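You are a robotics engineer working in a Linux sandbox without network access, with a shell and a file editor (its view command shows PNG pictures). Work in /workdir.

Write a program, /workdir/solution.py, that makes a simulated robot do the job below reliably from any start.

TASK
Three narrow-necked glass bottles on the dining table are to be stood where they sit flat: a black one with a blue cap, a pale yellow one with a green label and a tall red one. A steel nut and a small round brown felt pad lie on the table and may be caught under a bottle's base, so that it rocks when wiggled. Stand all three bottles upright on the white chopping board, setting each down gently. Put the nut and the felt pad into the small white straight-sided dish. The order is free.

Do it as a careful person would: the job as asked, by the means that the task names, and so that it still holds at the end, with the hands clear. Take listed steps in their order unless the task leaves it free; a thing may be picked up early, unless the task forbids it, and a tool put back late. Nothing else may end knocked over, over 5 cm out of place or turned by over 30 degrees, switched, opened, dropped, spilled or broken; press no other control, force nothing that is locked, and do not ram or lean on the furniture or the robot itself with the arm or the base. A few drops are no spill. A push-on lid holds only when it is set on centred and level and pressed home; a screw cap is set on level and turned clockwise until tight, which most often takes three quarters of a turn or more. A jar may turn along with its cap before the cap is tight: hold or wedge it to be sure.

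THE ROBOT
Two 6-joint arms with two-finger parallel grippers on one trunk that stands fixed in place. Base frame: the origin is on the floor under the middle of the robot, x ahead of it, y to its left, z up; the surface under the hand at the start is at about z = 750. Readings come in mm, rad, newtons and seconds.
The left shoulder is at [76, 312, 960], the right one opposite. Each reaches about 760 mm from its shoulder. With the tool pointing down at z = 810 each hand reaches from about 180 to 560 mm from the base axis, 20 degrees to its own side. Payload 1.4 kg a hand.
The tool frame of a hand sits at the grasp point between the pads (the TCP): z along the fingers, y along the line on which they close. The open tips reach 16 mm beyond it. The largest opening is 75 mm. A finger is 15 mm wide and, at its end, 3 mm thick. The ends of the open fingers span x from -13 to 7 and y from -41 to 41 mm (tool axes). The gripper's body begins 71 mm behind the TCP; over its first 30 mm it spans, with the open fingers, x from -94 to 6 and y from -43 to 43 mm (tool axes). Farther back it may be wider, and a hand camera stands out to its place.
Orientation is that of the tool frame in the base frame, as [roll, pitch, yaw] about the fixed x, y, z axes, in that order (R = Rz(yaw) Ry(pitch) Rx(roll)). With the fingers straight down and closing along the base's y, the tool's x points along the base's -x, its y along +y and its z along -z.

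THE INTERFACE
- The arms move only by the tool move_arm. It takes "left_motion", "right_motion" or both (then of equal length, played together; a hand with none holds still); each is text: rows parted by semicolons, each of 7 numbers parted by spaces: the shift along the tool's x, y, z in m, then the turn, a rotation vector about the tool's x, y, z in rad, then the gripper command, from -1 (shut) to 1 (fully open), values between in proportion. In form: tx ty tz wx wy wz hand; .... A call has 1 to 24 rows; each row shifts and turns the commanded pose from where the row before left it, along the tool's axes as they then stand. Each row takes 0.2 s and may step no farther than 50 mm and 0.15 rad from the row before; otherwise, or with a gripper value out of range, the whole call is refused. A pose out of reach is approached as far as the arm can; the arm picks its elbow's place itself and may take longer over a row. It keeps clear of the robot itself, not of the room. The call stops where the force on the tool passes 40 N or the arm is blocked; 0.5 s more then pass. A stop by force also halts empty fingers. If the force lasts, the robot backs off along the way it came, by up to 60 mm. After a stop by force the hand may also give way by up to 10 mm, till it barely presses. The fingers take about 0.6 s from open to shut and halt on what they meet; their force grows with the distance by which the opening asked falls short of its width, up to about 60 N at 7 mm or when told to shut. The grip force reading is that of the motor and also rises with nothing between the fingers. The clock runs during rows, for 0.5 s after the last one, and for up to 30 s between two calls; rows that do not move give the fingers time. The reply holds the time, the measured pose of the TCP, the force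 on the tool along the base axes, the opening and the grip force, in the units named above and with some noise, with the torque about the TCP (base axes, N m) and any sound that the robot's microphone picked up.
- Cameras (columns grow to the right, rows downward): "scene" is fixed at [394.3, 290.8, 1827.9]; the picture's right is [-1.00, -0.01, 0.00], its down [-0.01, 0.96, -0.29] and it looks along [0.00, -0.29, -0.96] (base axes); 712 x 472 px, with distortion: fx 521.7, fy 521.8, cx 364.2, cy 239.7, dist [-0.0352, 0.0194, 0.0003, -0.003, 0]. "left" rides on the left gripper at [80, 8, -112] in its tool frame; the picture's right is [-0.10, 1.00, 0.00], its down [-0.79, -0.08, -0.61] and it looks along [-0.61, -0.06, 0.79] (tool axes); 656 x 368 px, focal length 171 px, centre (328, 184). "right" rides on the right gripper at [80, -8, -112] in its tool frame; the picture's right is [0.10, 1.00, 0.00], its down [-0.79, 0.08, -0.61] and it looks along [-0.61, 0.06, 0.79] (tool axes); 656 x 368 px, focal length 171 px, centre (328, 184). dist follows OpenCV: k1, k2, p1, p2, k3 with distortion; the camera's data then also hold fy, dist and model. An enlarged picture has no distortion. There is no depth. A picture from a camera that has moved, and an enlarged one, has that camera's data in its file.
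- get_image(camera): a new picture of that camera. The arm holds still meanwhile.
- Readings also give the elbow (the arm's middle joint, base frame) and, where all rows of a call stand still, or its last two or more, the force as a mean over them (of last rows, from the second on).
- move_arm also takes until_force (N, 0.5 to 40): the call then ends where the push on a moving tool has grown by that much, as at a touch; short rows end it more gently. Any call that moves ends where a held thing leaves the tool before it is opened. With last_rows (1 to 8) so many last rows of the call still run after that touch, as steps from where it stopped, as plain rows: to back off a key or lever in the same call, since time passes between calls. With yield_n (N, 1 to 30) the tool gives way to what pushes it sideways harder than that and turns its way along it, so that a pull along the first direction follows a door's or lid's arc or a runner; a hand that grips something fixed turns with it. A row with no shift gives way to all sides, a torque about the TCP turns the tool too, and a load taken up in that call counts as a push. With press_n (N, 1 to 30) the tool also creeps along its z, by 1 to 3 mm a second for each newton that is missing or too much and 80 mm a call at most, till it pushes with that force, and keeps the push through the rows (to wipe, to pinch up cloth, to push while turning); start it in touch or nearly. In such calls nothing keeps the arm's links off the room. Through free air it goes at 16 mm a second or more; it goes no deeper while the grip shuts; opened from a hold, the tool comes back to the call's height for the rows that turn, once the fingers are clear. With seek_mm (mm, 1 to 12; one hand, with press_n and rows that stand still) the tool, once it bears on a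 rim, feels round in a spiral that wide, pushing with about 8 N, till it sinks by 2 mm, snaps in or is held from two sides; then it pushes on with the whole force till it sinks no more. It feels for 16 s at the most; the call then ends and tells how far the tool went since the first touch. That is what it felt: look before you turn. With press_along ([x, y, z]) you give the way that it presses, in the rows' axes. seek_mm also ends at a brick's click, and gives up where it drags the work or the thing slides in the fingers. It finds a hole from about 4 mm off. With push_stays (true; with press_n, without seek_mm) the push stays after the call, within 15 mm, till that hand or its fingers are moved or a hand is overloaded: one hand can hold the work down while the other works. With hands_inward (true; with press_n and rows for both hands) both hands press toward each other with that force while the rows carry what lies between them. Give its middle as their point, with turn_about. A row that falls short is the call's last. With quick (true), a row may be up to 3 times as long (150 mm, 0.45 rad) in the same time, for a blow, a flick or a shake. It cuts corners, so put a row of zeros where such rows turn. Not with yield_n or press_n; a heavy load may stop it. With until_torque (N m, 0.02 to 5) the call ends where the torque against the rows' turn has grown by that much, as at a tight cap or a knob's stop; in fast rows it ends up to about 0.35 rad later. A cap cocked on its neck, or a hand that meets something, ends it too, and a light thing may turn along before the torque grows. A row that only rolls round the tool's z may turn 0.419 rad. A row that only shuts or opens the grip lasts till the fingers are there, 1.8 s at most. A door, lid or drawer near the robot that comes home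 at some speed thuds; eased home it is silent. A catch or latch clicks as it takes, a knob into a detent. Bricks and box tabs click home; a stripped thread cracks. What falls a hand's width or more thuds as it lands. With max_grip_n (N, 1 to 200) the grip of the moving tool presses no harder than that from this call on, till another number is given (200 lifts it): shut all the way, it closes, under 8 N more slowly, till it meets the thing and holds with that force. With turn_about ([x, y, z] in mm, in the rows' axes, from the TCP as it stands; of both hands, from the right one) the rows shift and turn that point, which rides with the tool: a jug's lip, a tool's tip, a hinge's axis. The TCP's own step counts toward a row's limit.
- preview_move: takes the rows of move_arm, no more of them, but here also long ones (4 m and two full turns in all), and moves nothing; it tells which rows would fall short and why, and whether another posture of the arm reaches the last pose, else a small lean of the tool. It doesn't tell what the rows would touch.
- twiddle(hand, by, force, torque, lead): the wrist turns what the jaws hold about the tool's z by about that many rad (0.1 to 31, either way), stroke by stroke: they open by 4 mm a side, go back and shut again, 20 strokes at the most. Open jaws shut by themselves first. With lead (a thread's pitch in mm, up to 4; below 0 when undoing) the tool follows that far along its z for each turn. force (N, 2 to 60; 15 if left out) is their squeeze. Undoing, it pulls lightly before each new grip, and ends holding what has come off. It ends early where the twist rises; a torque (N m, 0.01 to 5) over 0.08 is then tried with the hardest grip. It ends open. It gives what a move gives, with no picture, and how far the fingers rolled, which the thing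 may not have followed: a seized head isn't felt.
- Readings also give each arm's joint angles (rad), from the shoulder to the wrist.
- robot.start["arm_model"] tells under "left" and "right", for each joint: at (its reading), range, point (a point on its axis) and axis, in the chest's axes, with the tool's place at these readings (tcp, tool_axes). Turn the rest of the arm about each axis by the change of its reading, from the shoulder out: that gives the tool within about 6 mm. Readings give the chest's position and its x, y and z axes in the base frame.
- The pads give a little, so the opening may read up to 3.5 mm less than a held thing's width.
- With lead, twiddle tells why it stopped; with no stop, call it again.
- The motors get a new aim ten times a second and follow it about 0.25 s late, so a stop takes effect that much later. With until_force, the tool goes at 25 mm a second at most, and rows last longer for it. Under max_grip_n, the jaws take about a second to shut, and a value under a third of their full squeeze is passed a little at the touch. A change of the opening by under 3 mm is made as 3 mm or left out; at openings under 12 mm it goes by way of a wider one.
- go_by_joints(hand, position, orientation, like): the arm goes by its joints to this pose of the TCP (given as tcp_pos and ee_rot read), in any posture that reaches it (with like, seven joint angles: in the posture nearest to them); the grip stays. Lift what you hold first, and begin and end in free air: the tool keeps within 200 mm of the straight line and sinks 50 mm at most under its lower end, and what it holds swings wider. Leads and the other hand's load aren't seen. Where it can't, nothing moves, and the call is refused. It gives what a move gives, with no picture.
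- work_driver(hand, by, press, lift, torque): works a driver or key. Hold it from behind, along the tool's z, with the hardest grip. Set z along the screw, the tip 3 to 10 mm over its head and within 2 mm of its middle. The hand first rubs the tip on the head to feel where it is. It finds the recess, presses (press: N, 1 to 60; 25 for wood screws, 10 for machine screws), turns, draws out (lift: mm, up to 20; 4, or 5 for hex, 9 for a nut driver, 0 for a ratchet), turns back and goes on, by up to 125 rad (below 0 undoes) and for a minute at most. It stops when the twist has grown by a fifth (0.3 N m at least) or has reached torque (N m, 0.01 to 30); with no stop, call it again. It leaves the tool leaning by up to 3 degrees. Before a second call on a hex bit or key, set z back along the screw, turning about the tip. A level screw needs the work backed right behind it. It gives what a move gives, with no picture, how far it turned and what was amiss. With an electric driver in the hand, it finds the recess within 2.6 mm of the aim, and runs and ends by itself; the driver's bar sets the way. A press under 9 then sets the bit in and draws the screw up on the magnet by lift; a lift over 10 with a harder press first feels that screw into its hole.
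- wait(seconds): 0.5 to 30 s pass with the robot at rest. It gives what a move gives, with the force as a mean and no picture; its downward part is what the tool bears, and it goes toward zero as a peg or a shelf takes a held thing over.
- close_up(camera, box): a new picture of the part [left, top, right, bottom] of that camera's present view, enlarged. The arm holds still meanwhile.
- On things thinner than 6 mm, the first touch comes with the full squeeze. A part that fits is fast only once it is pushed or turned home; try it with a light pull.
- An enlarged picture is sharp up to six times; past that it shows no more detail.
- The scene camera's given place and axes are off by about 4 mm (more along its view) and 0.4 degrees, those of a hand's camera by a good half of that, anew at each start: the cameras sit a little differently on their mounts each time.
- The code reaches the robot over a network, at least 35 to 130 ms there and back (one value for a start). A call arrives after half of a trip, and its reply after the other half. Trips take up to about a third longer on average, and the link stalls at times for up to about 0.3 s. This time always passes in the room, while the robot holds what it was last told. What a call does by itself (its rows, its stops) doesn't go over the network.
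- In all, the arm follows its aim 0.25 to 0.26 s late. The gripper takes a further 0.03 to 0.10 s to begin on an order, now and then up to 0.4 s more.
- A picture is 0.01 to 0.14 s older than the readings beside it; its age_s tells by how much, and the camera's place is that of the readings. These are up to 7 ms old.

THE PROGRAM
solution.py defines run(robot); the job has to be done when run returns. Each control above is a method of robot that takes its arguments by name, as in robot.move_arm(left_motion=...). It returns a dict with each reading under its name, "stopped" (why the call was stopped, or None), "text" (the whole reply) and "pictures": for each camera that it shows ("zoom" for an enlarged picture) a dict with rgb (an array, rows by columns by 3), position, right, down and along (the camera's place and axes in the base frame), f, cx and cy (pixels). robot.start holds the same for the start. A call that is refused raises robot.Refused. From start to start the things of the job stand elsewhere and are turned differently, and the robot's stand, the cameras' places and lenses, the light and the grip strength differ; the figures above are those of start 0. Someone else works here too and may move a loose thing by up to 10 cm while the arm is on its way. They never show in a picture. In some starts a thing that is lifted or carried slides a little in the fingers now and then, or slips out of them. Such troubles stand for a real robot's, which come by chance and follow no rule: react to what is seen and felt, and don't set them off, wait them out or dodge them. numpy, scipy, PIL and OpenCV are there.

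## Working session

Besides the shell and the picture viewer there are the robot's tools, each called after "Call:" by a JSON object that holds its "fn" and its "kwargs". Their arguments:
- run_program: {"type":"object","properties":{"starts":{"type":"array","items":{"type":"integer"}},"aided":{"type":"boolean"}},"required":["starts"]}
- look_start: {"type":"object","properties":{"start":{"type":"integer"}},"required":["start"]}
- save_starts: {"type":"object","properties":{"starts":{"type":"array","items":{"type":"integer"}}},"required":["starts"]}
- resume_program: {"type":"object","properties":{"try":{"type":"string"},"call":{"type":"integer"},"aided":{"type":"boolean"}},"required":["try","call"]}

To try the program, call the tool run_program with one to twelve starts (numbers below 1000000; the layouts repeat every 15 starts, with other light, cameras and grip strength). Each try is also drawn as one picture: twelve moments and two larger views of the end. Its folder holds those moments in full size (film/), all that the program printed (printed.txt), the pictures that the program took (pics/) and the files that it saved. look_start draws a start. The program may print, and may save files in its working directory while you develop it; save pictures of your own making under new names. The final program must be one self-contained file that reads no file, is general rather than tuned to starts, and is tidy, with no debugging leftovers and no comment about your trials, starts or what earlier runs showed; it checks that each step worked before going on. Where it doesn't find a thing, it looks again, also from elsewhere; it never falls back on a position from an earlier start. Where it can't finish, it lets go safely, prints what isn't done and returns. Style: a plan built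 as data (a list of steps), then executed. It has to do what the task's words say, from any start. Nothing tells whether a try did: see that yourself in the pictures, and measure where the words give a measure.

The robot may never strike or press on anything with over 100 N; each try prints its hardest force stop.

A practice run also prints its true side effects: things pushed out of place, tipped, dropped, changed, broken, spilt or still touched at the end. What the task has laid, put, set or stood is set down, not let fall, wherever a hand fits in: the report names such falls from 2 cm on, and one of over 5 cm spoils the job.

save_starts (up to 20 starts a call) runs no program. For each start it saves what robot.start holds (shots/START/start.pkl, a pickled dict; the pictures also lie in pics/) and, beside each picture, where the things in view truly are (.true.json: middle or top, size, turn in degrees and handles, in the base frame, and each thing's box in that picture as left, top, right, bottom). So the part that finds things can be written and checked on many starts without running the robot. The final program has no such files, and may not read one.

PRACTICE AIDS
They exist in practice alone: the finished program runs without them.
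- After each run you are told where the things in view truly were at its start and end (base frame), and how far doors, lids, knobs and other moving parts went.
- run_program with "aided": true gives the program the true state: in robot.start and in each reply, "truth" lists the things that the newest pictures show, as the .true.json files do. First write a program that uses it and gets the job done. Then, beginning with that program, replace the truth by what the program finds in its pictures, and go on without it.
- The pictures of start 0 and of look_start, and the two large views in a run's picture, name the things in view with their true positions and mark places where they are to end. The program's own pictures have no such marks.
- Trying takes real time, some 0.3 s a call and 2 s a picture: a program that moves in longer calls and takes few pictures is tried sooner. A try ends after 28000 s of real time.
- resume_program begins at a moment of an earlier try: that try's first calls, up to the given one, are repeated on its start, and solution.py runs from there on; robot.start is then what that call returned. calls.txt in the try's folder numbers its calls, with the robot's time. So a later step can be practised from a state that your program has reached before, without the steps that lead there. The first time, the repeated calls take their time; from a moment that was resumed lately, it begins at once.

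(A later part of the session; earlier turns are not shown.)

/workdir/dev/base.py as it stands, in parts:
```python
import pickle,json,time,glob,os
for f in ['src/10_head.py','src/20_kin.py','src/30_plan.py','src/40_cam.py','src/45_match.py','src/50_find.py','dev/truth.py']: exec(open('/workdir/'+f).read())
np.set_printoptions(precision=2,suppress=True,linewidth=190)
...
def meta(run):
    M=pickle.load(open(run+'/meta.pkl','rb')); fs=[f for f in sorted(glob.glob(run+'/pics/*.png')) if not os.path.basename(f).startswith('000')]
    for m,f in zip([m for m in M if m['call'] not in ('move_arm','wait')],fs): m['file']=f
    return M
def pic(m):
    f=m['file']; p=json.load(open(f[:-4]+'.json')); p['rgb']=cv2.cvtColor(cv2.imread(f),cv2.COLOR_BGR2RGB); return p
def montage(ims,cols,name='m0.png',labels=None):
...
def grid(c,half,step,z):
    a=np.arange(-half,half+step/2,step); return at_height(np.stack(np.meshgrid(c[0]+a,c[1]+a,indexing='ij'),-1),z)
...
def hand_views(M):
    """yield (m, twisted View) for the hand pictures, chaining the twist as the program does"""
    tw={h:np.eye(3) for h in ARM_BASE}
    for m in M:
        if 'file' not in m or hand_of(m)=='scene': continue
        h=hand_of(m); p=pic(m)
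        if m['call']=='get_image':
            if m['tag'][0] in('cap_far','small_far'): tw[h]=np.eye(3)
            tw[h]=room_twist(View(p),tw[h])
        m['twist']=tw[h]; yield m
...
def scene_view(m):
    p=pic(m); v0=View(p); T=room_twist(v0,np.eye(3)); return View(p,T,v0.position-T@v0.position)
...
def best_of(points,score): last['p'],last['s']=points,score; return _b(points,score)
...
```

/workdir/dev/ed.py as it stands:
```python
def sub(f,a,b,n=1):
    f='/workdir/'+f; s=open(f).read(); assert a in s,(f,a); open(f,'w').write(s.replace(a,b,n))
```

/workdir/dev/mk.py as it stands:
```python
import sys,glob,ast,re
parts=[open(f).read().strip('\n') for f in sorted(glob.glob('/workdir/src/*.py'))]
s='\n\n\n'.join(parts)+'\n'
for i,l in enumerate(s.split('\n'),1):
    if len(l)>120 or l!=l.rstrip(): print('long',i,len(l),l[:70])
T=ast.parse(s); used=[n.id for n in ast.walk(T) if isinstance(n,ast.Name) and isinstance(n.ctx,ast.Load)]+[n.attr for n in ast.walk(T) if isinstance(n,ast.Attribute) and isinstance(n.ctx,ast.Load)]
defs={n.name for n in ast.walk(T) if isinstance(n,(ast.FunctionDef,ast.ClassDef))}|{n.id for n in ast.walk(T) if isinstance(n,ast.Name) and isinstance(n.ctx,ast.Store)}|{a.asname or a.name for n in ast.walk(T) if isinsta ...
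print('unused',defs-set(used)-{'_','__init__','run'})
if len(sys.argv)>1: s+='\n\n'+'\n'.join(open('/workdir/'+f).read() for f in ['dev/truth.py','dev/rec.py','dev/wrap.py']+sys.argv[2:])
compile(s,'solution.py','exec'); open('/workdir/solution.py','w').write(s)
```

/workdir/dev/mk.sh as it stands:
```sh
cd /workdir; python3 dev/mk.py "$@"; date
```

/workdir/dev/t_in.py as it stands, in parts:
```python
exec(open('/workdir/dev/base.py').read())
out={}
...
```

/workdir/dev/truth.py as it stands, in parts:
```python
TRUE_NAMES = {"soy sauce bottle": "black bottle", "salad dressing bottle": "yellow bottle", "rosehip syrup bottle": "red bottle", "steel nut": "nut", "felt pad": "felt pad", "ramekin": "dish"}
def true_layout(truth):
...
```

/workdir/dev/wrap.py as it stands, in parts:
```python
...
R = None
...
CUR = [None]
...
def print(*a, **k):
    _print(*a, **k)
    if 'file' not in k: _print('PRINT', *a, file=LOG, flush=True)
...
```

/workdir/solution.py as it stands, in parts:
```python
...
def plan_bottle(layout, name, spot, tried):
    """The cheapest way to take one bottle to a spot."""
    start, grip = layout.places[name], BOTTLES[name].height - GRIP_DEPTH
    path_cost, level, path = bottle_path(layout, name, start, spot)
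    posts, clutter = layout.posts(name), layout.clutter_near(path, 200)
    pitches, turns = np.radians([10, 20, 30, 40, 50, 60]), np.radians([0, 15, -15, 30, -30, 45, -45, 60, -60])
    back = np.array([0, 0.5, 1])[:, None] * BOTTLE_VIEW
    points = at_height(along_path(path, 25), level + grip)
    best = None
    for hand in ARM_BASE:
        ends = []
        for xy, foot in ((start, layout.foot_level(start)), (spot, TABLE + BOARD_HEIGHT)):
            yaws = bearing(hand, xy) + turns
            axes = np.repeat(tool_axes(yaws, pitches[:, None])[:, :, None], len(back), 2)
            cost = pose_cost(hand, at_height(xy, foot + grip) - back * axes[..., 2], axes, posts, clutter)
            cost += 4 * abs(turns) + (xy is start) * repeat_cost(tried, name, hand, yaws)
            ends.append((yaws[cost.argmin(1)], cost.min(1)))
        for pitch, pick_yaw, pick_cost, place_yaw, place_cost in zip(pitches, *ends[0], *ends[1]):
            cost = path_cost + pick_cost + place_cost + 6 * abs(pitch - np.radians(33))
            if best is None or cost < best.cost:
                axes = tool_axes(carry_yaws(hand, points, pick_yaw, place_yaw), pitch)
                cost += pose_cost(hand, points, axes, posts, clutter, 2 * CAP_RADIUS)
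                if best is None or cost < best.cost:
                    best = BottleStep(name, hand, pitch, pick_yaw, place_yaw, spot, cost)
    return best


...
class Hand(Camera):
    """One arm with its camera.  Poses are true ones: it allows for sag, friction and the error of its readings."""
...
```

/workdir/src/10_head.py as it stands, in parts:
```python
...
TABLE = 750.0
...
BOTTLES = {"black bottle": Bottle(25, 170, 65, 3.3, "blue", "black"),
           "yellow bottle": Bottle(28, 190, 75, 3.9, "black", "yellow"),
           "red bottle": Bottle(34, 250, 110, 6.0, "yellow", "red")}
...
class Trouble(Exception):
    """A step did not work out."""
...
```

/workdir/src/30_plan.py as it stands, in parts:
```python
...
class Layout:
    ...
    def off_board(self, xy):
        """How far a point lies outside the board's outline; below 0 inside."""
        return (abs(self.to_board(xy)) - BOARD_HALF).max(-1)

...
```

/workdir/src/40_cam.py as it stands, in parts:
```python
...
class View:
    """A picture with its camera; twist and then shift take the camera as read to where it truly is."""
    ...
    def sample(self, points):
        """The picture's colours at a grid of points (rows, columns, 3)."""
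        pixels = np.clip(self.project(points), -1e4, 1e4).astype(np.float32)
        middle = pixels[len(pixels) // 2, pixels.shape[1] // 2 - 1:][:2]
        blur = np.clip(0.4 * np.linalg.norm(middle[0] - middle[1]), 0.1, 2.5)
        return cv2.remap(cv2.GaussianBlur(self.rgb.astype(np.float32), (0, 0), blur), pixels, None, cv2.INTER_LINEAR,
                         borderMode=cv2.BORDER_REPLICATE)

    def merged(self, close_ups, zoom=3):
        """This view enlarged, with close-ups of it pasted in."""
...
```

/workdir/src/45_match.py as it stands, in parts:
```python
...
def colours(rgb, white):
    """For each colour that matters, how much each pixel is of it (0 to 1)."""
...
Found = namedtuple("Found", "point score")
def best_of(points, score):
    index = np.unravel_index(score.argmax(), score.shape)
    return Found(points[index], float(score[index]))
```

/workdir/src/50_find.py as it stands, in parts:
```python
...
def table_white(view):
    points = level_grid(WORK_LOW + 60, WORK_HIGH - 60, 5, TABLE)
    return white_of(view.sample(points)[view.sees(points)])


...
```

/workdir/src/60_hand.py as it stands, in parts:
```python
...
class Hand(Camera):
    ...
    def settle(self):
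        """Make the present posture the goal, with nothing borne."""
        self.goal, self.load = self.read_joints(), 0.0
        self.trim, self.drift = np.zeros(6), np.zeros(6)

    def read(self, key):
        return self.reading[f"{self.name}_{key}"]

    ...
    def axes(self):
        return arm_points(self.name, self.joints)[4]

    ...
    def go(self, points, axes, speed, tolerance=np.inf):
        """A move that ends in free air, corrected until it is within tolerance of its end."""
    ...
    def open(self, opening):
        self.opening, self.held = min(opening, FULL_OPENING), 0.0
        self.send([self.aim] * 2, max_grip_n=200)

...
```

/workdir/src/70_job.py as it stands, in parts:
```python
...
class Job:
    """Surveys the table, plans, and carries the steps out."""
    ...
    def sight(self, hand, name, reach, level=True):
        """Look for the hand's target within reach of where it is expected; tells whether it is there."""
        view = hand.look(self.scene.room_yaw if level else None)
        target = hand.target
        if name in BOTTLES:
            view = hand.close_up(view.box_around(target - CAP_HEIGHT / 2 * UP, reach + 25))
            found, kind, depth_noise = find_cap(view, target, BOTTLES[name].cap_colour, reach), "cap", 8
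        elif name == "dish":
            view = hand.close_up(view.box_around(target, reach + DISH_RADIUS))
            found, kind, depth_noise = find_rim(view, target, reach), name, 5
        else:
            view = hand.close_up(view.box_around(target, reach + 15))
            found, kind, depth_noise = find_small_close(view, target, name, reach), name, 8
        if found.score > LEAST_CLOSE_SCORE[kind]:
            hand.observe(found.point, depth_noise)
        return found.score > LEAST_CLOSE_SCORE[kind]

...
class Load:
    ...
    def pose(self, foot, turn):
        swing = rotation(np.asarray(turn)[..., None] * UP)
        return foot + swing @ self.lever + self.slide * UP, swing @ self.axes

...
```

View /workdir/runs/027_start340/film.png

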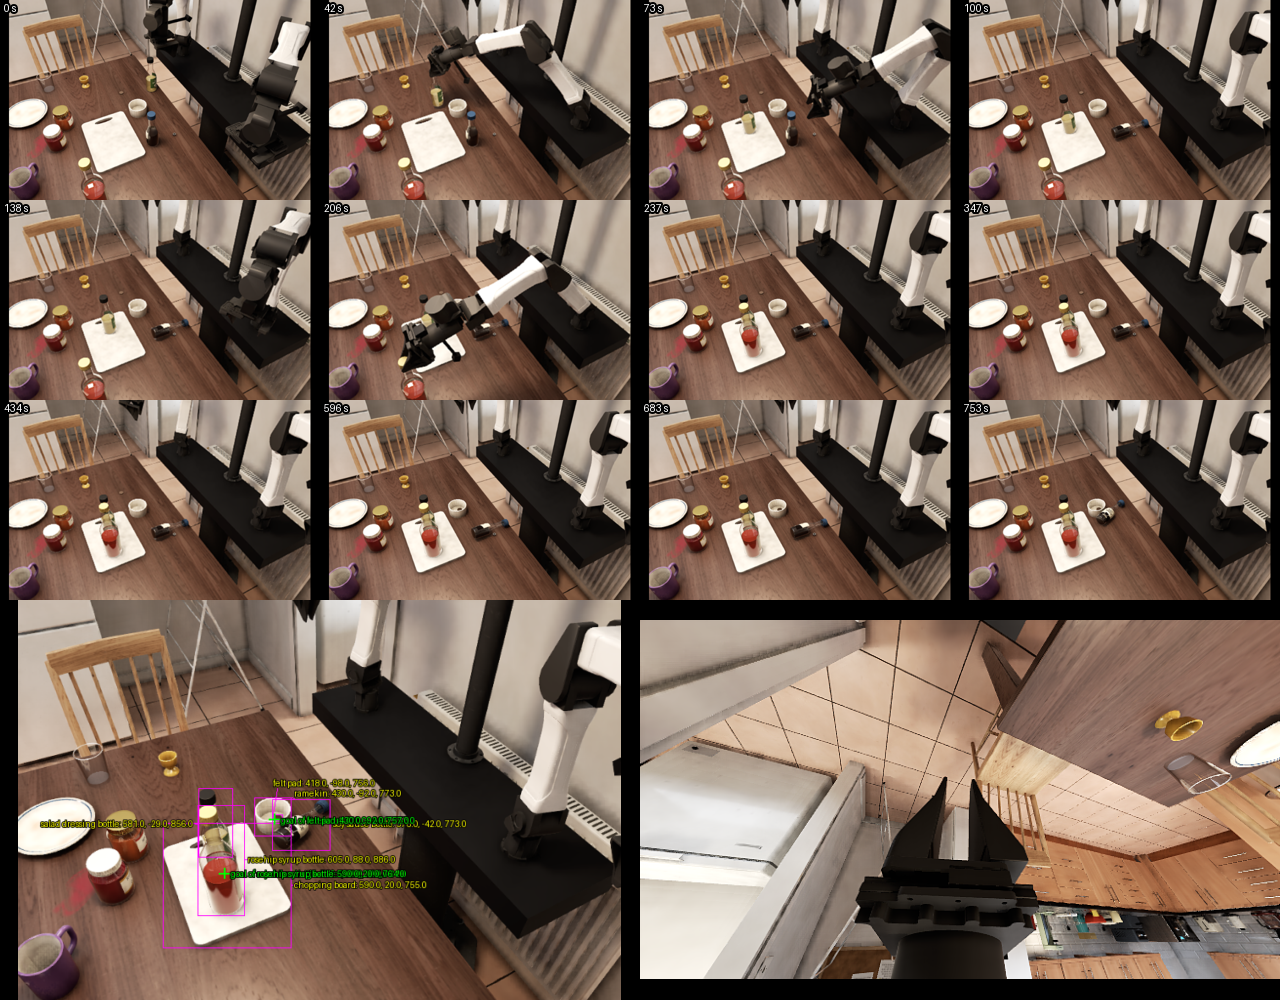

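```bash
cd /workdir
cat dev/truth.py; python3 - <<'EOF'
exec(open('/workdir/dev/base.py').read())
M=meta('/workdir/runs/027_start340')
ms=[m for m in M if m['call']=='get_image' and m['kw']['camera']=='scene']
for m in ms: t=m['truth']['soy sauce bottle']; print(m['n'],m['last']['time'],t['centre'],t['tilt'],t.get('turn'))
print(M[0]['truth']['soy sauce bottle'])
ims=[]
for m in ms[1:3]:
    k=[x['n'] for x in M].index(m['n']); v=scene_view(m); tiles=[]
    for x in M[k+1:]:
        if x['call']!='close_up': break
        t=View(pic(x)); t.axes=t.axes@(View(pic(m)).axes.T@v.axes); tiles.append(t)
    big=v.merged(tiles); c=m['truth']['soy sauce bottle']['centre']
    g=grid(c,140,0.7,TABLE+25); rgb=big.sample(g); col=colours(rgb,table_white(big))
    ims+=[rgb,np.dstack([col['black'],col['wood']*.5,col['blue']])*255]
montage(ims,4)
EOF
```

```text
TRUE_NAMES = {"soy sauce bottle": "black bottle", "salad dressing bottle": "yellow bottle", "rosehip syrup bottle": "red bottle", "steel nut": "nut", "felt pad": "felt pad", "ramekin": "dish"}
def true_layout(truth):
    places, clutter, board = {}, [], None
    for t in truth:
        if t['name'] in TRUE_NAMES: places[TRUE_NAMES[t['name']]] = np.array(t['centre'][:2])
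        elif t['name'] == 'chopping board': board = Board(np.array(t['centre'][:2]), np.radians(t['yaw']), 140.)
        else: clutter.append((*t['centre'][:2], max(t['size'][:2])/2, t['foot_top_z'][1]))
    return Layout(places, board, np.array(clutter).reshape(-1, 4))
3 99.5 [346.0, 89.0, 773.0] 95 None
4 99.5 [346.0, 89.0, 773.0] 95 None
91 219.1 [346.0, 89.0, 773.0] 95 None
102 236.7 [346.0, 89.0, 773.0] 95 None
172 346.8 [346.0, 89.0, 773.0] 95 None
261 480.5 [346.0, 89.0, 773.0] 95 None
336 596.0 [346.0, 89.0, 773.0] 95 None
362 624.5 [347.0, 87.0, 773.0] 95 None
388 653.2 [348.0, 85.0, 773.0] 95 None
415 683.1 [348.0, 84.0, 773.0] 95 None
464 752.1 [376.0, -42.0, 773.0] 95 None
{'name': 'soy sauce bottle', 'centre': [346.0, 89.0, 773.0], 'size': [50.0, 50.0, 170.0], 'yaw': 101.0, 'tilt': 95, 'foot_top_z': [733.0, 814.0]}
```

View /workdir/m0.png

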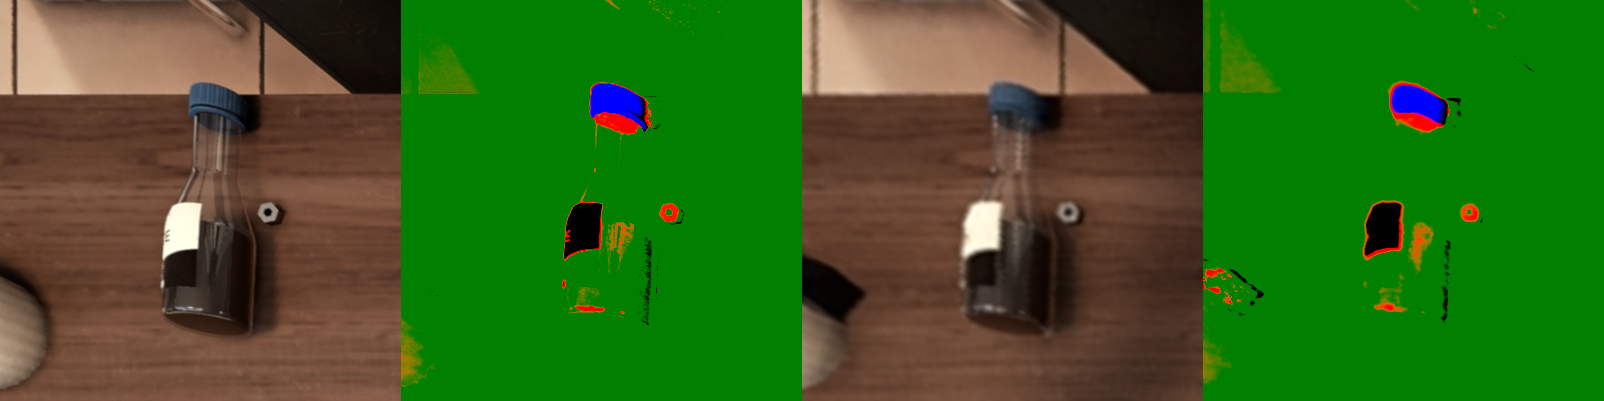

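```bash
cd /workdir; cp -r src dev/src_v2b; python3 - <<'EOF'
exec(open('/workdir/dev/ed.py').read())
sub('src/45_match.py','return Found(points[index], float(score[index]))','return Found(points[index].copy(), float(score[index]))')
EOF
cat > dev/x_topple.py <<'EOF'
# let one bottle go with its foot over the board's edge
import zlib
GO_ON = False
_carry = Job.carry; DONE = []
_mp = make_plan
def victim(): return list(BOTTLES)[zlib.crc32(R.start['pictures']['scene']['rgb'].tobytes()) % 3]
def make_plan(layout, names, tried):
    if DONE: return _mp(layout, names, tried) if GO_ON else []
    plan = _mp(layout, names, tried)
    mine = [s for s in plan if s.name == victim()]
    alone = _mp(layout, [victim()], tried)
    return plan if GO_ON or not alone else alone
def carry(self, hand, load, feet, turns):
    if DONE or CUR[0] != victim(): return _carry(self, hand, load, feet, turns)
    DONE.append(1)
    fine = np.linspace(0, len(feet)-1, 20*len(feet)); F = np.stack([np.interp(fine, range(len(feet)), a) for a in feet.T], -1)
    k = np.argmax(self.layout.off_board(F[:, :2]) < 9); i = int(fine[k])
    f2 = np.vstack([feet[:i+1], F[k]]); t2 = np.r_[turns[:i+1], turns[i]]
    hand.go(*load.pose(f2[0], t2[0]), 50, 4); hand.go(*load.pose(f2, t2), 100, 3)
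    hand.open(75); hand.settle(); R.wait(seconds=2)
    raise Trouble('let go at the edge')
Job.carry = carry
if not GO_ON: Job.search = lambda self: None
EOF
sh dev/mk.sh dev dev/x_topple.py
```

```text
unused set()
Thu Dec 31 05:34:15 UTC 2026
```

Call:
{"fn": "run_program", "kwargs": {"starts": [200,201,202,203,204,205,206,207,208,209,210,211], "aided": true}}

```text
start 200: the program ran to its end; ended at 54 s after 39 calls; force stops 0; side effects: rosehip syrup bottle tipped; used bowl tipped; used bowl was pushed out of place; rosehip syrup bottle was dropped, not set down; rosehip syrup bottle was let fall 8 cm into its place; picture: runs/028_start200/film.png
truly, at the start (base frame, mm): soy sauce bottle middle [342.0, 70.0, 835.0], turned -180.0 degrees; chopping board middle [590.0, -80.0, 755.0], turned -90.0 degrees; steel nut middle [323.0, 169.0, 753.0], turned 43.0 degrees; ramekin middle [297.0, -146.0, 773.0], turned 167.0 degrees; salad dressing bottle middle [487.0, -390.0, 845.0], turned 154.0 degrees; felt pad middle [343.0, -302.0, 752.0], turned -94.0 degrees; rosehip syrup bottle middle [712.0, 180.0, 875.0], turned -117.0 degrees
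truly, at the end (base frame, mm): soy sauce bottle middle [342.0, 70.0, 835.0], turned -180.0 degrees; chopping board middle [590.0, -80.0, 755.0], turned -90.0 degrees; steel nut middle [323.0, 169.0, 753.0], turned 43.0 degrees; ramekin middle [297.0, -146.0, 773.0], turned 167.0 degrees; salad dressing bottle middle [487.0, -390.0, 845.0], turned 154.0 degrees; felt pad middle [343.0, -302.0, 752.0], turned -94.0 degrees; rosehip syrup bottle middle [664.0, 224.0, 784.0], turned 176.0 degrees
red bottle: let go at the edge
Not done: the black bottle is not on the board.
Not done: the yellow bottle is not on the board.
Not done: the red bottle is not seen on the board.
Not done: the felt pad is not in the dish.
Not done: the nut is not in the dish.

start 201: the program ran to its end; ended at 52 s after 38 calls; force stops 0; side effects: soy sauce bottle tipped; soy sauce bottle was dropped, not set down; soy sauce bottle was let fall 7 cm into its place; picture: runs/028_start201/film.png
truly, at the start (base frame, mm): soy sauce bottle middle [303.0, 114.0, 835.0], turned 169.0 degrees; chopping board middle [575.0, -137.0, 755.0], turned -96.0 degrees; steel nut middle [425.0, 90.0, 753.0], turned -158.0 degrees; ramekin middle [346.0, -26.0, 773.0], turned -130.0 degrees; salad dressing bottle middle [339.0, -297.0, 845.0], turned -144.0 degrees; felt pad middle [369.0, -212.0, 752.0], turned 156.0 degrees; rosehip syrup bottle middle [503.0, 180.0, 875.0], turned -155.0 degrees; used cereal bowl middle [600.0, 400.0, 780.0], turned -90.0 degrees; egg cup middle [600.0, -450.0, 776.0], turned -90.0 degrees
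truly, at the end (base frame, mm): soy sauce bottle middle [373.0, 64.0, 773.0], turned 21.0 degrees; chopping board middle [575.0, -137.0, 755.0], turned -96.0 degrees; steel nut middle [425.0, 90.0, 753.0], turned -158.0 degrees; ramekin middle [346.0, -26.0, 773.0], turned -130.0 degrees; salad dressing bottle middle [339.0, -297.0, 845.0], turned -144.0 degrees; felt pad middle [369.0, -212.0, 752.0], turned 156.0 degrees; rosehip syrup bottle middle [503.0, 180.0, 875.0], turned -155.0 degrees
black bottle: let go at the edge
Not done: the black bottle is not on the board.
Not done: the yellow bottle is not on the board.
Not done: the red bottle is not on the board.
Not done: the felt pad is not in the dish.
Not done: the nut is not in the dish.

start 202: the program ran to its end; ended at 56 s after 43 calls; force stops 0; side effects: rosehip syrup bottle tipped; rosehip syrup bottle was dropped, not set down; rosehip syrup bottle was let fall 11 cm into its place; picture: runs/028_start202/film.png
truly, at the start (base frame, mm): soy sauce bottle middle [288.0, 222.0, 835.0], turned 125.0 degrees; chopping board middle [586.0, -7.0, 755.0], turned -85.0 degrees; steel nut middle [415.0, 263.0, 753.0], turned 127.0 degrees; ramekin middle [390.0, 53.0, 773.0], turned -115.0 degrees; salad dressing bottle middle [513.0, -271.0, 845.0], turned 51.0 degrees; felt pad middle [394.0, -36.0, 752.0], turned 79.0 degrees; rosehip syrup bottle middle [524.0, 311.0, 875.0], turned -72.0 degrees; used cereal bowl middle [600.0, 450.0, 780.0], turned -90.0 degrees
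truly, at the end (base frame, mm): soy sauce bottle middle [288.0, 222.0, 835.0], turned 125.0 degrees; chopping board middle [586.0, -7.0, 755.0], turned -85.0 degrees; steel nut middle [415.0, 263.0, 753.0], turned 127.0 degrees; ramekin middle [390.0, 53.0, 773.0], turned -115.0 degrees; salad dressing bottle middle [513.0, -271.0, 845.0], turned 51.0 degrees; felt pad middle [394.0, -36.0, 752.0], turned 79.0 degrees; rosehip syrup bottle middle [534.0, 293.0, 784.0], turned -176.0 degrees
red bottle: let go at the edge
Not done: the black bottle is not on the board.
Not done: the yellow bottle is not on the board.
Not done: the red bottle is not seen on the board.
Not done: the felt pad is not in the dish.
Not done: the nut is not in the dish.

start 203: the program ran to its end; ended at 56 s after 42 calls; force stops 0; side effects: salad dressing bottle tipped; salad dressing bottle was dropped, not set down; salad dressing bottle was let fall 8 cm into its place; picture: runs/028_start203/film.png
truly, at the start (base frame, mm): soy sauce bottle middle [301.0, 165.0, 835.0], turned 91.0 degrees; chopping board middle [579.0, 25.0, 755.0], turned -91.0 degrees; steel nut middle [413.0, 296.0, 753.0], turned -90.0 degrees; ramekin middle [353.0, 68.0, 773.0], turned 62.0 degrees; salad dressing bottle middle [369.0, -60.0, 845.0], turned -9.0 degrees; felt pad middle [353.0, -257.0, 752.0], turned 67.0 degrees; rosehip syrup bottle middle [546.0, 246.0, 875.0], turned -99.0 degrees; used cereal bowl middle [600.0, 450.0, 780.0], turned -90.0 degrees
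truly, at the end (base frame, mm): soy sauce bottle middle [301.0, 165.0, 835.0], turned 91.0 degrees; chopping board middle [579.0, 25.0, 755.0], turned -91.0 degrees; steel nut middle [413.0, 296.0, 753.0], turned -90.0 degrees; ramekin middle [353.0, 68.0, 773.0], turned 62.0 degrees; salad dressing bottle middle [329.0, -24.0, 778.0], turned 95.0 degrees; felt pad middle [353.0, -257.0, 752.0], turned 67.0 degrees; rosehip syrup bottle middle [546.0, 246.0, 875.0], turned -99.0 degrees
yellow bottle: let go at the edge
Not done: the black bottle is not on the board.
Not done: the yellow bottle is not seen on the board.
Not done: the red bottle is not on the board.
Not done: the felt pad is not in the dish.
Not done: the nut is not in the dish.

start 204: the program ran to its end; ended at 51 s after 39 calls; force stops 0; side effects: salad dressing bottle tipped; salad dressing bottle was dropped, not set down; salad dressing bottle was let fall 9 cm into its place; picture: runs/028_start204/film.png
truly, at the start (base frame, mm): soy sauce bottle middle [311.0, 90.0, 835.0], turned 6.0 degrees; chopping board middle [576.0, 24.0, 755.0], turned 87.0 degrees; steel nut middle [377.0, 68.0, 753.0], turned 142.0 degrees; ramekin middle [387.0, -82.0, 773.0], turned 131.0 degrees; salad dressing bottle middle [427.0, -306.0, 845.0], turned -125.0 degrees; felt pad middle [306.0, -96.0, 752.0], turned 58.0 degrees; rosehip syrup bottle middle [455.0, 275.0, 875.0], turned 24.0 degrees
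truly, at the end (base frame, mm): soy sauce bottle middle [311.0, 90.0, 835.0], turned 6.0 degrees; chopping board middle [576.0, 24.0, 755.0], turned 87.0 degrees; steel nut middle [377.0, 68.0, 753.0], turned 142.0 degrees; ramekin middle [387.0, -82.0, 773.0], turned 131.0 degrees; salad dressing bottle middle [502.0, -255.0, 778.0], turned 177.0 degrees; felt pad middle [306.0, -96.0, 752.0], turned 58.0 degrees; rosehip syrup bottle middle [455.0, 275.0, 875.0], turned 24.0 degrees
yellow bottle: let go at the edge
Not done: the black bottle is not on the board.
Not done: the yellow bottle is not seen on the board.
Not done: the red bottle is not on the board.
Not done: the felt pad is not in the dish.
Not done: the nut is not in the dish.

start 205: the program ran to its end; ended at 58 s after 46 calls; force stops 0; side effects: rosehip syrup bottle tipped; rosehip syrup bottle was dropped, not set down; rosehip syrup bottle was let fall 11 cm into its place; picture: runs/028_start205/film.png
truly, at the start (base frame, mm): soy sauce bottle middle [442.0, 110.0, 835.0], turned 25.0 degrees; chopping board middle [590.0, 20.0, 755.0], turned -90.0 degrees; steel nut middle [340.0, 116.0, 753.0], turned 70.0 degrees; ramekin middle [425.0, -88.0, 773.0], turned 71.0 degrees; salad dressing bottle middle [297.0, -215.0, 845.0], turned -123.0 degrees; felt pad middle [450.0, -256.0, 752.0], turned -94.0 degrees; rosehip syrup bottle middle [717.0, 272.0, 875.0], turned -41.0 degrees
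truly, at the end (base frame, mm): soy sauce bottle middle [442.0, 110.0, 835.0], turned 25.0 degrees; chopping board middle [590.0, 19.0, 755.0], turned -90.0 degrees; steel nut middle [340.0, 116.0, 753.0], turned 70.0 degrees; ramekin middle [425.0, -88.0, 773.0], turned 71.0 degrees; salad dressing bottle middle [297.0, -215.0, 845.0], turned -123.0 degrees; felt pad middle [450.0, -256.0, 752.0], turned -94.0 degrees; rosehip syrup bottle middle [699.0, 331.0, 784.0], turned -21.0 degrees
red bottle: let go at the edge
Not done: the black bottle is not on the board.
Not done: the yellow bottle is not on the board.
Not done: the red bottle is not seen on the board.
Not done: the felt pad is not in the dish.
Not done: the nut is not in the dish.

start 206: the program ran to its end; ended at 49 s after 41 calls; force stops 0; side effects: rosehip syrup bottle tipped; used bowl was pushed out of place; rosehip syrup bottle was dropped, not set down; picture: runs/028_start206/film.png
truly, at the start (base frame, mm): soy sauce bottle middle [467.0, 206.0, 835.0], turned 153.0 degrees; chopping board middle [629.0, -37.0, 755.0], turned -98.0 degrees; steel nut middle [457.0, -62.0, 753.0], turned -90.0 degrees; ramekin middle [383.0, -42.0, 773.0], turned 69.0 degrees; salad dressing bottle middle [326.0, -307.0, 845.0], turned -74.0 degrees; felt pad middle [530.0, -255.0, 752.0], turned 119.0 degrees; rosehip syrup bottle middle [663.0, 194.0, 875.0], turned 70.0 degrees; used cereal bowl middle [600.0, 350.0, 780.0], turned -90.0 degrees
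truly, at the end (base frame, mm): soy sauce bottle middle [467.0, 206.0, 835.0], turned 153.0 degrees; chopping board middle [629.0, -37.0, 755.0], turned -98.0 degrees; steel nut middle [457.0, -62.0, 753.0], turned -90.0 degrees; ramekin middle [383.0, -42.0, 773.0], turned 69.0 degrees; salad dressing bottle middle [326.0, -307.0, 845.0], turned -74.0 degrees; felt pad middle [530.0, -255.0, 752.0], turned 119.0 degrees; rosehip syrup bottle middle [750.0, 247.0, 784.0], turned 165.0 degrees
red bottle: let go at the edge
Not done: the black bottle is not on the board.
Not done: the yellow bottle is not on the board.
Not done: the red bottle is not seen on the board.
Not done: the felt pad is not in the dish.
Not done: the nut is not in the dish.

start 207: the program ran to its end; ended at 52 s after 42 calls; force stops 0; side effects: soy sauce bottle tipped; rosehip syrup bottle tipped; rosehip syrup bottle was dropped, not set down; rosehip syrup bottle was let fall 9 cm into its place; picture: runs/028_start207/film.png
truly, at the start (base frame, mm): soy sauce bottle middle [515.0, 223.0, 835.0], turned 150.0 degrees; chopping board middle [590.0, -80.0, 755.0], turned -90.0 degrees; steel nut middle [418.0, 147.0, 753.0], turned 84.0 degrees; ramekin middle [405.0, -11.0, 773.0], turned -66.0 degrees; salad dressing bottle middle [327.0, -260.0, 845.0], turned 73.0 degrees; felt pad middle [303.0, -149.0, 752.0], turned 48.0 degrees; rosehip syrup bottle middle [523.0, 132.0, 875.0], turned 21.0 degrees; used cereal bowl middle [600.0, 350.0, 780.0], turned -90.0 degrees
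truly, at the end (base frame, mm): soy sauce bottle middle [453.0, 326.0, 773.0], turned -140.0 degrees; chopping board middle [590.0, -80.0, 755.0], turned -90.0 degrees; steel nut middle [418.0, 147.0, 753.0], turned 84.0 degrees; ramekin middle [405.0, -11.0, 773.0], turned -66.0 degrees; salad dressing bottle middle [327.0, -260.0, 845.0], turned 73.0 degrees; felt pad middle [303.0, -149.0, 752.0], turned 48.0 degrees; rosehip syrup bottle middle [582.0, 208.0, 805.0], turned 48.0 degrees
red bottle: let go at the edge
Not done: the black bottle is not on the board.
Not done: the yellow bottle is not on the board.
Not done: the red bottle is not seen on the board.
Not done: the felt pad is not in the dish.
Not done: the nut is not in the dish.

start 208: the program ran to its end; ended at 50 s after 41 calls; force stops 0; side effects: soy sauce bottle tipped; soy sauce bottle was dropped, not set down; soy sauce bottle was let fall 8 cm into its place; picture: runs/028_start208/film.png
truly, at the start (base frame, mm): soy sauce bottle middle [354.0, 91.0, 835.0], turned 149.0 degrees; chopping board middle [619.0, 1.0, 755.0], turned 85.0 degrees; steel nut middle [323.0, 16.0, 753.0], turned 35.0 degrees; ramekin middle [339.0, -58.0, 773.0], turned 15.0 degrees; salad dressing bottle middle [347.0, -168.0, 845.0], turned 133.0 degrees; felt pad middle [495.0, -237.0, 752.0], turned 9.0 degrees; rosehip syrup bottle middle [610.0, 239.0, 875.0], turned 39.0 degrees; used cereal bowl middle [600.0, 400.0, 780.0], turned -90.0 degrees
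truly, at the end (base frame, mm): soy sauce bottle middle [392.0, 58.0, 773.0], turned 74.0 degrees; chopping board middle [619.0, 1.0, 755.0], turned 85.0 degrees; steel nut middle [323.0, 16.0, 753.0], turned 35.0 degrees; ramekin middle [339.0, -58.0, 773.0], turned 15.0 degrees; salad dressing bottle middle [347.0, -168.0, 845.0], turned 133.0 degrees; felt pad middle [495.0, -237.0, 752.0], turned 9.0 degrees; rosehip syrup bottle middle [610.0, 239.0, 875.0], turned 39.0 degrees
black bottle: let go at the edge
Not done: the black bottle is not on the board.
Not done: the yellow bottle is not on the board.
Not done: the red bottle is not on the board.
Not done: the felt pad is not in the dish.
Not done: the nut is not in the dish.

start 209: the program ran to its end; ended at 56 s after 39 calls; force stops 0; side effects: ramekin tipped; salad dressing bottle tipped; ramekin was pushed out of place; salad dressing bottle was dropped, not set down; salad dressing bottle was let fall 8 cm into its place; picture: runs/028_start209/film.png
truly, at the start (base frame, mm): soy sauce bottle middle [321.0, 297.0, 835.0], turned 147.0 degrees; chopping board middle [590.0, 70.0, 755.0], turned -90.0 degrees; steel nut middle [454.0, 174.0, 753.0], turned -46.0 degrees; ramekin middle [338.0, -37.0, 773.0], turned -59.0 degrees; salad dressing bottle middle [338.0, -205.0, 845.0], turned 174.0 degrees; felt pad middle [306.0, -134.0, 752.0], turned 42.0 degrees; rosehip syrup bottle middle [566.0, 275.0, 875.0], turned -99.0 degrees
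truly, at the end (base frame, mm): soy sauce bottle middle [321.0, 297.0, 835.0], turned 147.0 degrees; chopping board middle [590.0, 70.0, 755.0], turned -90.0 degrees; steel nut middle [454.0, 174.0, 753.0], turned -46.0 degrees; salad dressing bottle middle [371.0, -123.0, 778.0], turned 99.0 degrees; felt pad middle [306.0, -134.0, 752.0], turned 42.0 degrees; rosehip syrup bottle middle [566.0, 275.0, 875.0], turned -99.0 degrees
yellow bottle: let go at the edge
Not done: the black bottle is not on the board.
Not done: the yellow bottle is not seen on the board.
Not done: the red bottle is not on the board.
Not done: the felt pad is not in the dish.
Not done: the nut is not in the dish.

start 210: the program ran to its end; ended at 52 s after 41 calls; force stops 0; side effects: soy sauce bottle tipped; soy sauce bottle was dropped, not set down; soy sauce bottle was let fall 7 cm into its place; picture: runs/028_start210/film.png
truly, at the start (base frame, mm): soy sauce bottle middle [423.0, 269.0, 835.0], turned -45.0 degrees; chopping board middle [582.0, 63.0, 755.0], turned 85.0 degrees; steel nut middle [398.0, -16.0, 753.0], turned 4.0 degrees; ramekin middle [325.0, 73.0, 773.0], turned -121.0 degrees; salad dressing bottle middle [411.0, -239.0, 845.0], turned -138.0 degrees; felt pad middle [506.0, -228.0, 752.0], turned -155.0 degrees; rosehip syrup bottle middle [586.0, 278.0, 875.0], turned 102.0 degrees; used cereal bowl middle [600.0, 400.0, 780.0], turned -90.0 degrees
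truly, at the end (base frame, mm): soy sauce bottle middle [352.0, 198.0, 773.0], turned -99.0 degrees; chopping board middle [582.0, 63.0, 755.0], turned 85.0 degrees; steel nut middle [398.0, -16.0, 753.0], turned 4.0 degrees; ramekin middle [325.0, 73.0, 773.0], turned -121.0 degrees; salad dressing bottle middle [411.0, -239.0, 845.0], turned -138.0 degrees; felt pad middle [506.0, -228.0, 752.0], turned -155.0 degrees; rosehip syrup bottle middle [586.0, 278.0, 875.0], turned 102.0 degrees
black bottle: let go at the edge
Not done: the black bottle is not on the board.
Not done: the yellow bottle is not on the board.
Not done: the red bottle is not on the board.
Not done: the felt pad is not in the dish.
Not done: the nut is not in the dish.

start 211: the program crashed; ended at 10 s after 12 calls; force stops 0; side effects: none; picture: runs/028_start211/film.png
truly, at the start (base frame, mm): soy sauce bottle middle [414.0, 216.0, 835.0], turned 47.0 degrees; chopping board middle [633.0, 58.0, 755.0], turned 3.0 degrees; steel nut middle [328.0, 60.0, 753.0], turned 49.0 degrees; ramekin middle [312.0, -130.0, 773.0], turned -10.0 degrees; salad dressing bottle middle [330.0, -327.0, 845.0], turned -176.0 degrees; felt pad middle [488.0, -301.0, 752.0], turned -66.0 degrees; rosehip syrup bottle middle [553.0, 230.0, 875.0], turned 31.0 degrees; used cereal bowl middle [600.0, 400.0, 780.0], turned -90.0 degrees
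truly, at the end (base frame, mm): soy sauce bottle middle [414.0, 216.0, 835.0], turned 47.0 degrees; chopping board middle [633.0, 58.0, 755.0], turned 3.0 degrees; steel nut middle [328.0, 60.0, 753.0], turned 49.0 degrees; ramekin middle [312.0, -130.0, 773.0], turned -10.0 degrees; salad dressing bottle middle [330.0, -327.0, 845.0], turned -176.0 degrees; felt pad middle [488.0, -301.0, 752.0], turned -66.0 degrees; rosehip syrup bottle middle [553.0, 230.0, 875.0], turned 31.0 degrees
Traceback (most recent call last):
  File "solution.py", line 1649, in run
    try: _run(R)
         ~~~~^^^
  File "solution.py", line 1530, in run
    job.work()
    ~~~~~~~~^^
  File "solution.py", line 1480, in work
    while plan := make_plan(self.layout, self.to_do(), self.tried):
                  ~~~~~~~~~^^^^^^^^^^^^^^^^^^^^^^^^^^^^^^^^^^^^^^^
  File "solution.py", line 1662, in make_plan
    alone = _mp(layout, [victim()], tried)
  File "solution.py", line 476, in make_plan
    bottles = plan_bottles(layout, [name for name in names if name in BOTTLES], tried) if layout.board else []
              ~~~~~~~~~~~~^^^^^^^^^^^^^^^^^^^^^^^^^^^^^^^^^^^^^^^^^^^^^^^^^^^^^^^^^^^^
  File "solution.py", line 397, in plan_bottles
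    for spots in spot_sets(layout, names, 5) if names else []:
                 ~~~~~~~~~^^^^^^^^^^^^^^^^^^
  File "solution.py", line 371, in spot_sets
    radius, start = BOTTLES[name].radius, layout.places[name]
                                          ~~~~~~~~~~~~~^^^^^^
KeyError: 'yellow bottle'
```

```bash
cd /workdir
grep -h "GRIP_DEPTH *=" runs/*/solution.py | sort | uniq -c; grep -n -i "neck" dev/e*.py dev/a1.py | head -10; grep -l "lost its grip\|left the tool" runs/*/printed.txt runs/*/log.txt 2>/dev/null | cut -d/ -f2 | sort -u | tr '\n' ' '; echo; grep -h "bottle: " runs/02[2-6]*/printed.txt runs/01*/printed.txt| cut -c1-110 | sort | uniq -c | sort -rn | head; python3 - <<'EOF'
exec(open('/workdir/dev/base.py').read())
ims=[]
for s in (202,204,210):
    M=meta(f'/workdir/runs/028_start{s}')
    m=[m for m in M if m['call']=='get_image' and m['kw']['camera']=='scene'][-1]
    k=[x['n'] for x in M].index(m['n']); v=scene_view(m); tiles=[]
    for x in M[k+1:]:
        if x['call']!='close_up': break
        t=View(pic(x)); t.axes=t.axes@(View(pic(m)).axes.T@v.axes); tiles.append(t)
    big=v.merged(tiles); t=[t for n,t in m['truth'].items() if 'bottle' in n and t['tilt']>45][0]; c=t['centre']
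    ims.append(big.sample(grid(c,140,0.6,c[2])))
montage(ims,3)
EOF
```

```text
      3     SEEN.add(step.name); GRIP_DEPTH = 17 - HIGH[0]; log('HIGH', HIGH[0])
      3     finally: GRIP_DEPTH = 17.0
    148 GRIP_DEPTH = 17.0  # the TCP grips a bottle this far under the top of its cap
008_start6 008_start7 009_start11 009_start14 009_start9 010_start3 012_start11 012_start14 013_start2 013_start5 014_start14 014_start5 015_start111 019_start217 019_start229 019_start230 020_start111 021_start2 023_start202 023_start208 023_start213 024_start301 024_start305 025_start320 025_start324 026_start331 026_start340 026_start341 
     14 yellow bottle: the board has been moved
     12 black bottle: the board has been moved
      7 yellow bottle: the right hand lost its grip
      6 red bottle: the left hand lost its grip
      6 red bottle: the board has been moved
      6 black bottle: the right hand lost its grip
      5 black bottle: the left hand lost its grip
      4 yellow bottle: the left hand lost its grip
      1 yellow bottle: the yellow bottle is not where it was seen
      1 yellow bottle: the fingers missed the yellow bottle
```

View /workdir/m0.png

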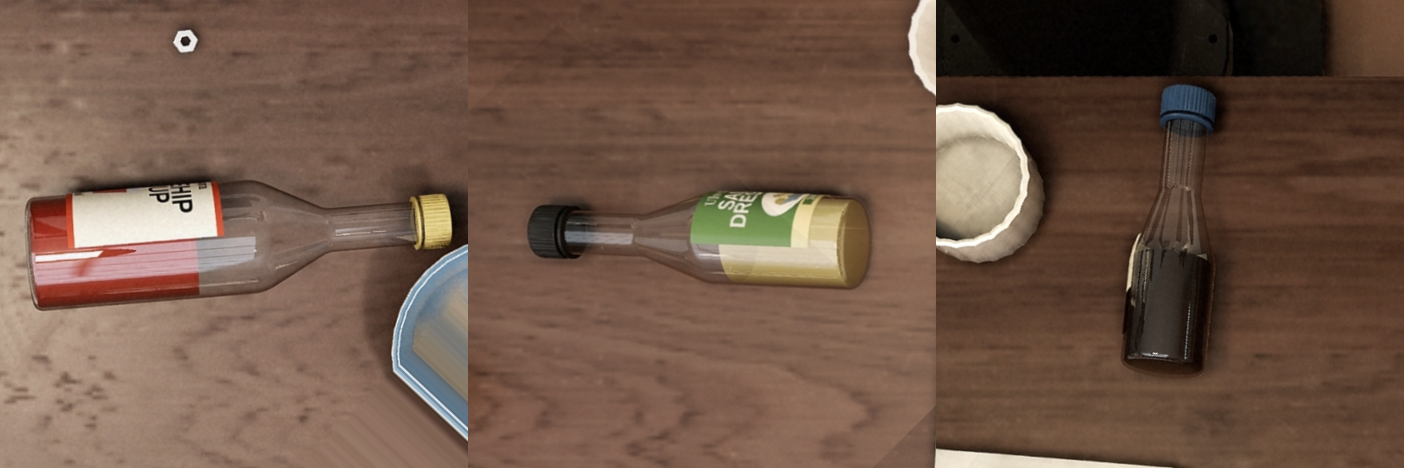

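```bash
cd /workdir; grep -l "board has been moved" runs/*/printed.txt | cut -d/ -f2 | tr '\n' ' '; echo; for s in 024_start301 024_start305 025_start320 025_start324 026_start331 026_start341 023_start202 023_start208 023_start213; do echo $s $(grep -h "lost\|slid" runs/$s/printed.txt | cut -c1-40 | tr '\n' ';'); done; grep -h "^== .* bottle" runs/02[356]*/log.txt | sed 's/.*\(left\|right\) \[ *\([0-9]*\).*/\2/' | sort -n | uniq -c
cat > dev/x_neck.py <<'EOF'
GRIP_DEPTH = 38.0
_grip = Hand.grip
def grip(self, name, narrowest, widest, force=200):
    return _grip(self, name, 21 if name in BOTTLES else narrowest, widest, force)
Hand.grip = grip
_mp = make_plan
def make_plan(layout, names, tried): return _mp(layout, [n for n in names if n in BOTTLES], tried)
EOF
sh dev/mk.sh dev dev/x_neck.py; sed -i 's/np.radians(\[10, 20, 30, 40, 50, 60\])/np.radians([10, 15, 20, 25, 30, 35])/; s/6 \* abs(pitch - np.radians(33))/6 * abs(pitch - np.radians(22))/' solution.py; grep -c "15, 20, 25" solution.py
```

```text
013_start2 013_start5 014_start5 019_start230 
024_start301 yellow bottle: the left hand lost its gr;red bottle: the left hand lost its grip;
024_start305 red bottle: the left hand lost its grip;black bottle: the left hand lost its gri;
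025_start320 red bottle: the left hand lost its grip;
025_start324 black bottle: the right hand lost its gr;black bottle: the left hand lost its gri;
026_start331 black bottle: the left hand lost its gri;
026_start341 black bottle: the right hand lost its gr;
023_start202 black bottle: the right hand lost its gr;
023_start208 black bottle: the right hand lost its gr;
023_start213 felt pad: the right hand lost its grip;
      8 20
     88 30
      1 40
unused set()
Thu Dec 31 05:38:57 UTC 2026
1
```

Call:
{"fn": "run_program", "kwargs": {"starts": [340,301,305], "aided": true}}

```text
start 340: the program ran to its end; ended at 155 s after 138 calls; force stops 0; side effects: none; picture: runs/029_start340/film.png
truly, at the start (base frame, mm): soy sauce bottle middle [442.0, 110.0, 835.0], turned 25.0 degrees; chopping board middle [590.0, 20.0, 755.0], turned -90.0 degrees; steel nut middle [340.0, 116.0, 753.0], turned 70.0 degrees; ramekin middle [425.0, -88.0, 773.0], turned 71.0 degrees; salad dressing bottle middle [297.0, -215.0, 845.0], turned -123.0 degrees; felt pad middle [450.0, -256.0, 752.0], turned -94.0 degrees; rosehip syrup bottle middle [717.0, 272.0, 875.0], turned -41.0 degrees; used cereal bowl middle [600.0, 450.0, 780.0], turned -90.0 degrees
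truly, at the end (base frame, mm): soy sauce bottle middle [546.0, 49.0, 846.0], turned 23.0 degrees; chopping board middle [590.0, 20.0, 755.0], turned -90.0 degrees; steel nut middle [340.0, 116.0, 753.0], turned 70.0 degrees; ramekin middle [425.0, -88.0, 773.0], turned 71.0 degrees; salad dressing bottle middle [582.0, -30.0, 856.0], turned -75.0 degrees; felt pad middle [450.0, -256.0, 752.0], turned -94.0 degrees; rosehip syrup bottle middle [620.0, 100.0, 886.0], turned -59.0 degrees
Not done: the felt pad is not in the dish.
Not done: the nut is not in the dish.

start 301: the program ran to its end; ended at 161 s after 156 calls; force stops 0; side effects: none; picture: runs/029_start301/film.png
truly, at the start (base frame, mm): soy sauce bottle middle [414.0, 216.0, 835.0], turned 46.0 degrees; chopping board middle [633.0, 58.0, 755.0], turned 3.0 degrees; steel nut middle [328.0, 60.0, 753.0], turned 49.0 degrees; ramekin middle [312.0, -130.0, 773.0], turned -10.0 degrees; salad dressing bottle middle [330.0, -327.0, 845.0], turned -176.0 degrees; felt pad middle [488.0, -301.0, 752.0], turned -66.0 degrees; rosehip syrup bottle middle [553.0, 230.0, 875.0], turned 31.0 degrees; used cereal bowl middle [600.0, 400.0, 780.0], turned -90.0 degrees
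truly, at the end (base frame, mm): soy sauce bottle middle [547.0, 91.0, 846.0], turned 37.0 degrees; chopping board middle [633.0, 58.0, 755.0], turned 3.0 degrees; steel nut middle [328.0, 60.0, 753.0], turned 49.0 degrees; ramekin middle [312.0, -130.0, 773.0], turned -10.0 degrees; salad dressing bottle middle [580.0, 11.0, 856.0], turned -137.0 degrees; felt pad middle [488.0, -301.0, 752.0], turned -66.0 degrees; rosehip syrup bottle middle [647.0, 98.0, 886.0], turned 20.0 degrees
Not done: the felt pad is not in the dish.
Not done: the nut is not in the dish.

start 305: the program ran to its end; ended at 199 s after 178 calls; force stops 0; side effects: none; picture: runs/029_start305/film.png
truly, at the start (base frame, mm): soy sauce bottle middle [342.0, 70.0, 835.0], turned -180.0 degrees; chopping board middle [590.0, -80.0, 755.0], turned -90.0 degrees; steel nut middle [323.0, 169.0, 753.0], turned 43.0 degrees; ramekin middle [297.0, -146.0, 773.0], turned 167.0 degrees; salad dressing bottle middle [487.0, -390.0, 845.0], turned 154.0 degrees; felt pad middle [343.0, -302.0, 752.0], turned -94.0 degrees; rosehip syrup bottle middle [712.0, 180.0, 875.0], turned -117.0 degrees
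truly, at the end (base frame, mm): soy sauce bottle middle [551.0, -62.0, 846.0], turned 171.0 degrees; chopping board middle [590.0, -80.0, 755.0], turned -90.0 degrees; steel nut middle [323.0, 169.0, 753.0], turned 43.0 degrees; ramekin middle [297.0, -146.0, 773.0], turned 167.0 degrees; salad dressing bottle middle [629.0, -102.0, 856.0], turned -175.0 degrees; felt pad middle [343.0, -302.0, 752.0], turned -94.0 degrees; rosehip syrup bottle middle [629.0, 2.0, 886.0], turned -133.0 degrees
black bottle: the bottle has slid in the fingers
Not done: the felt pad is not in the dish.
Not done: the nut is not in the dish.
```

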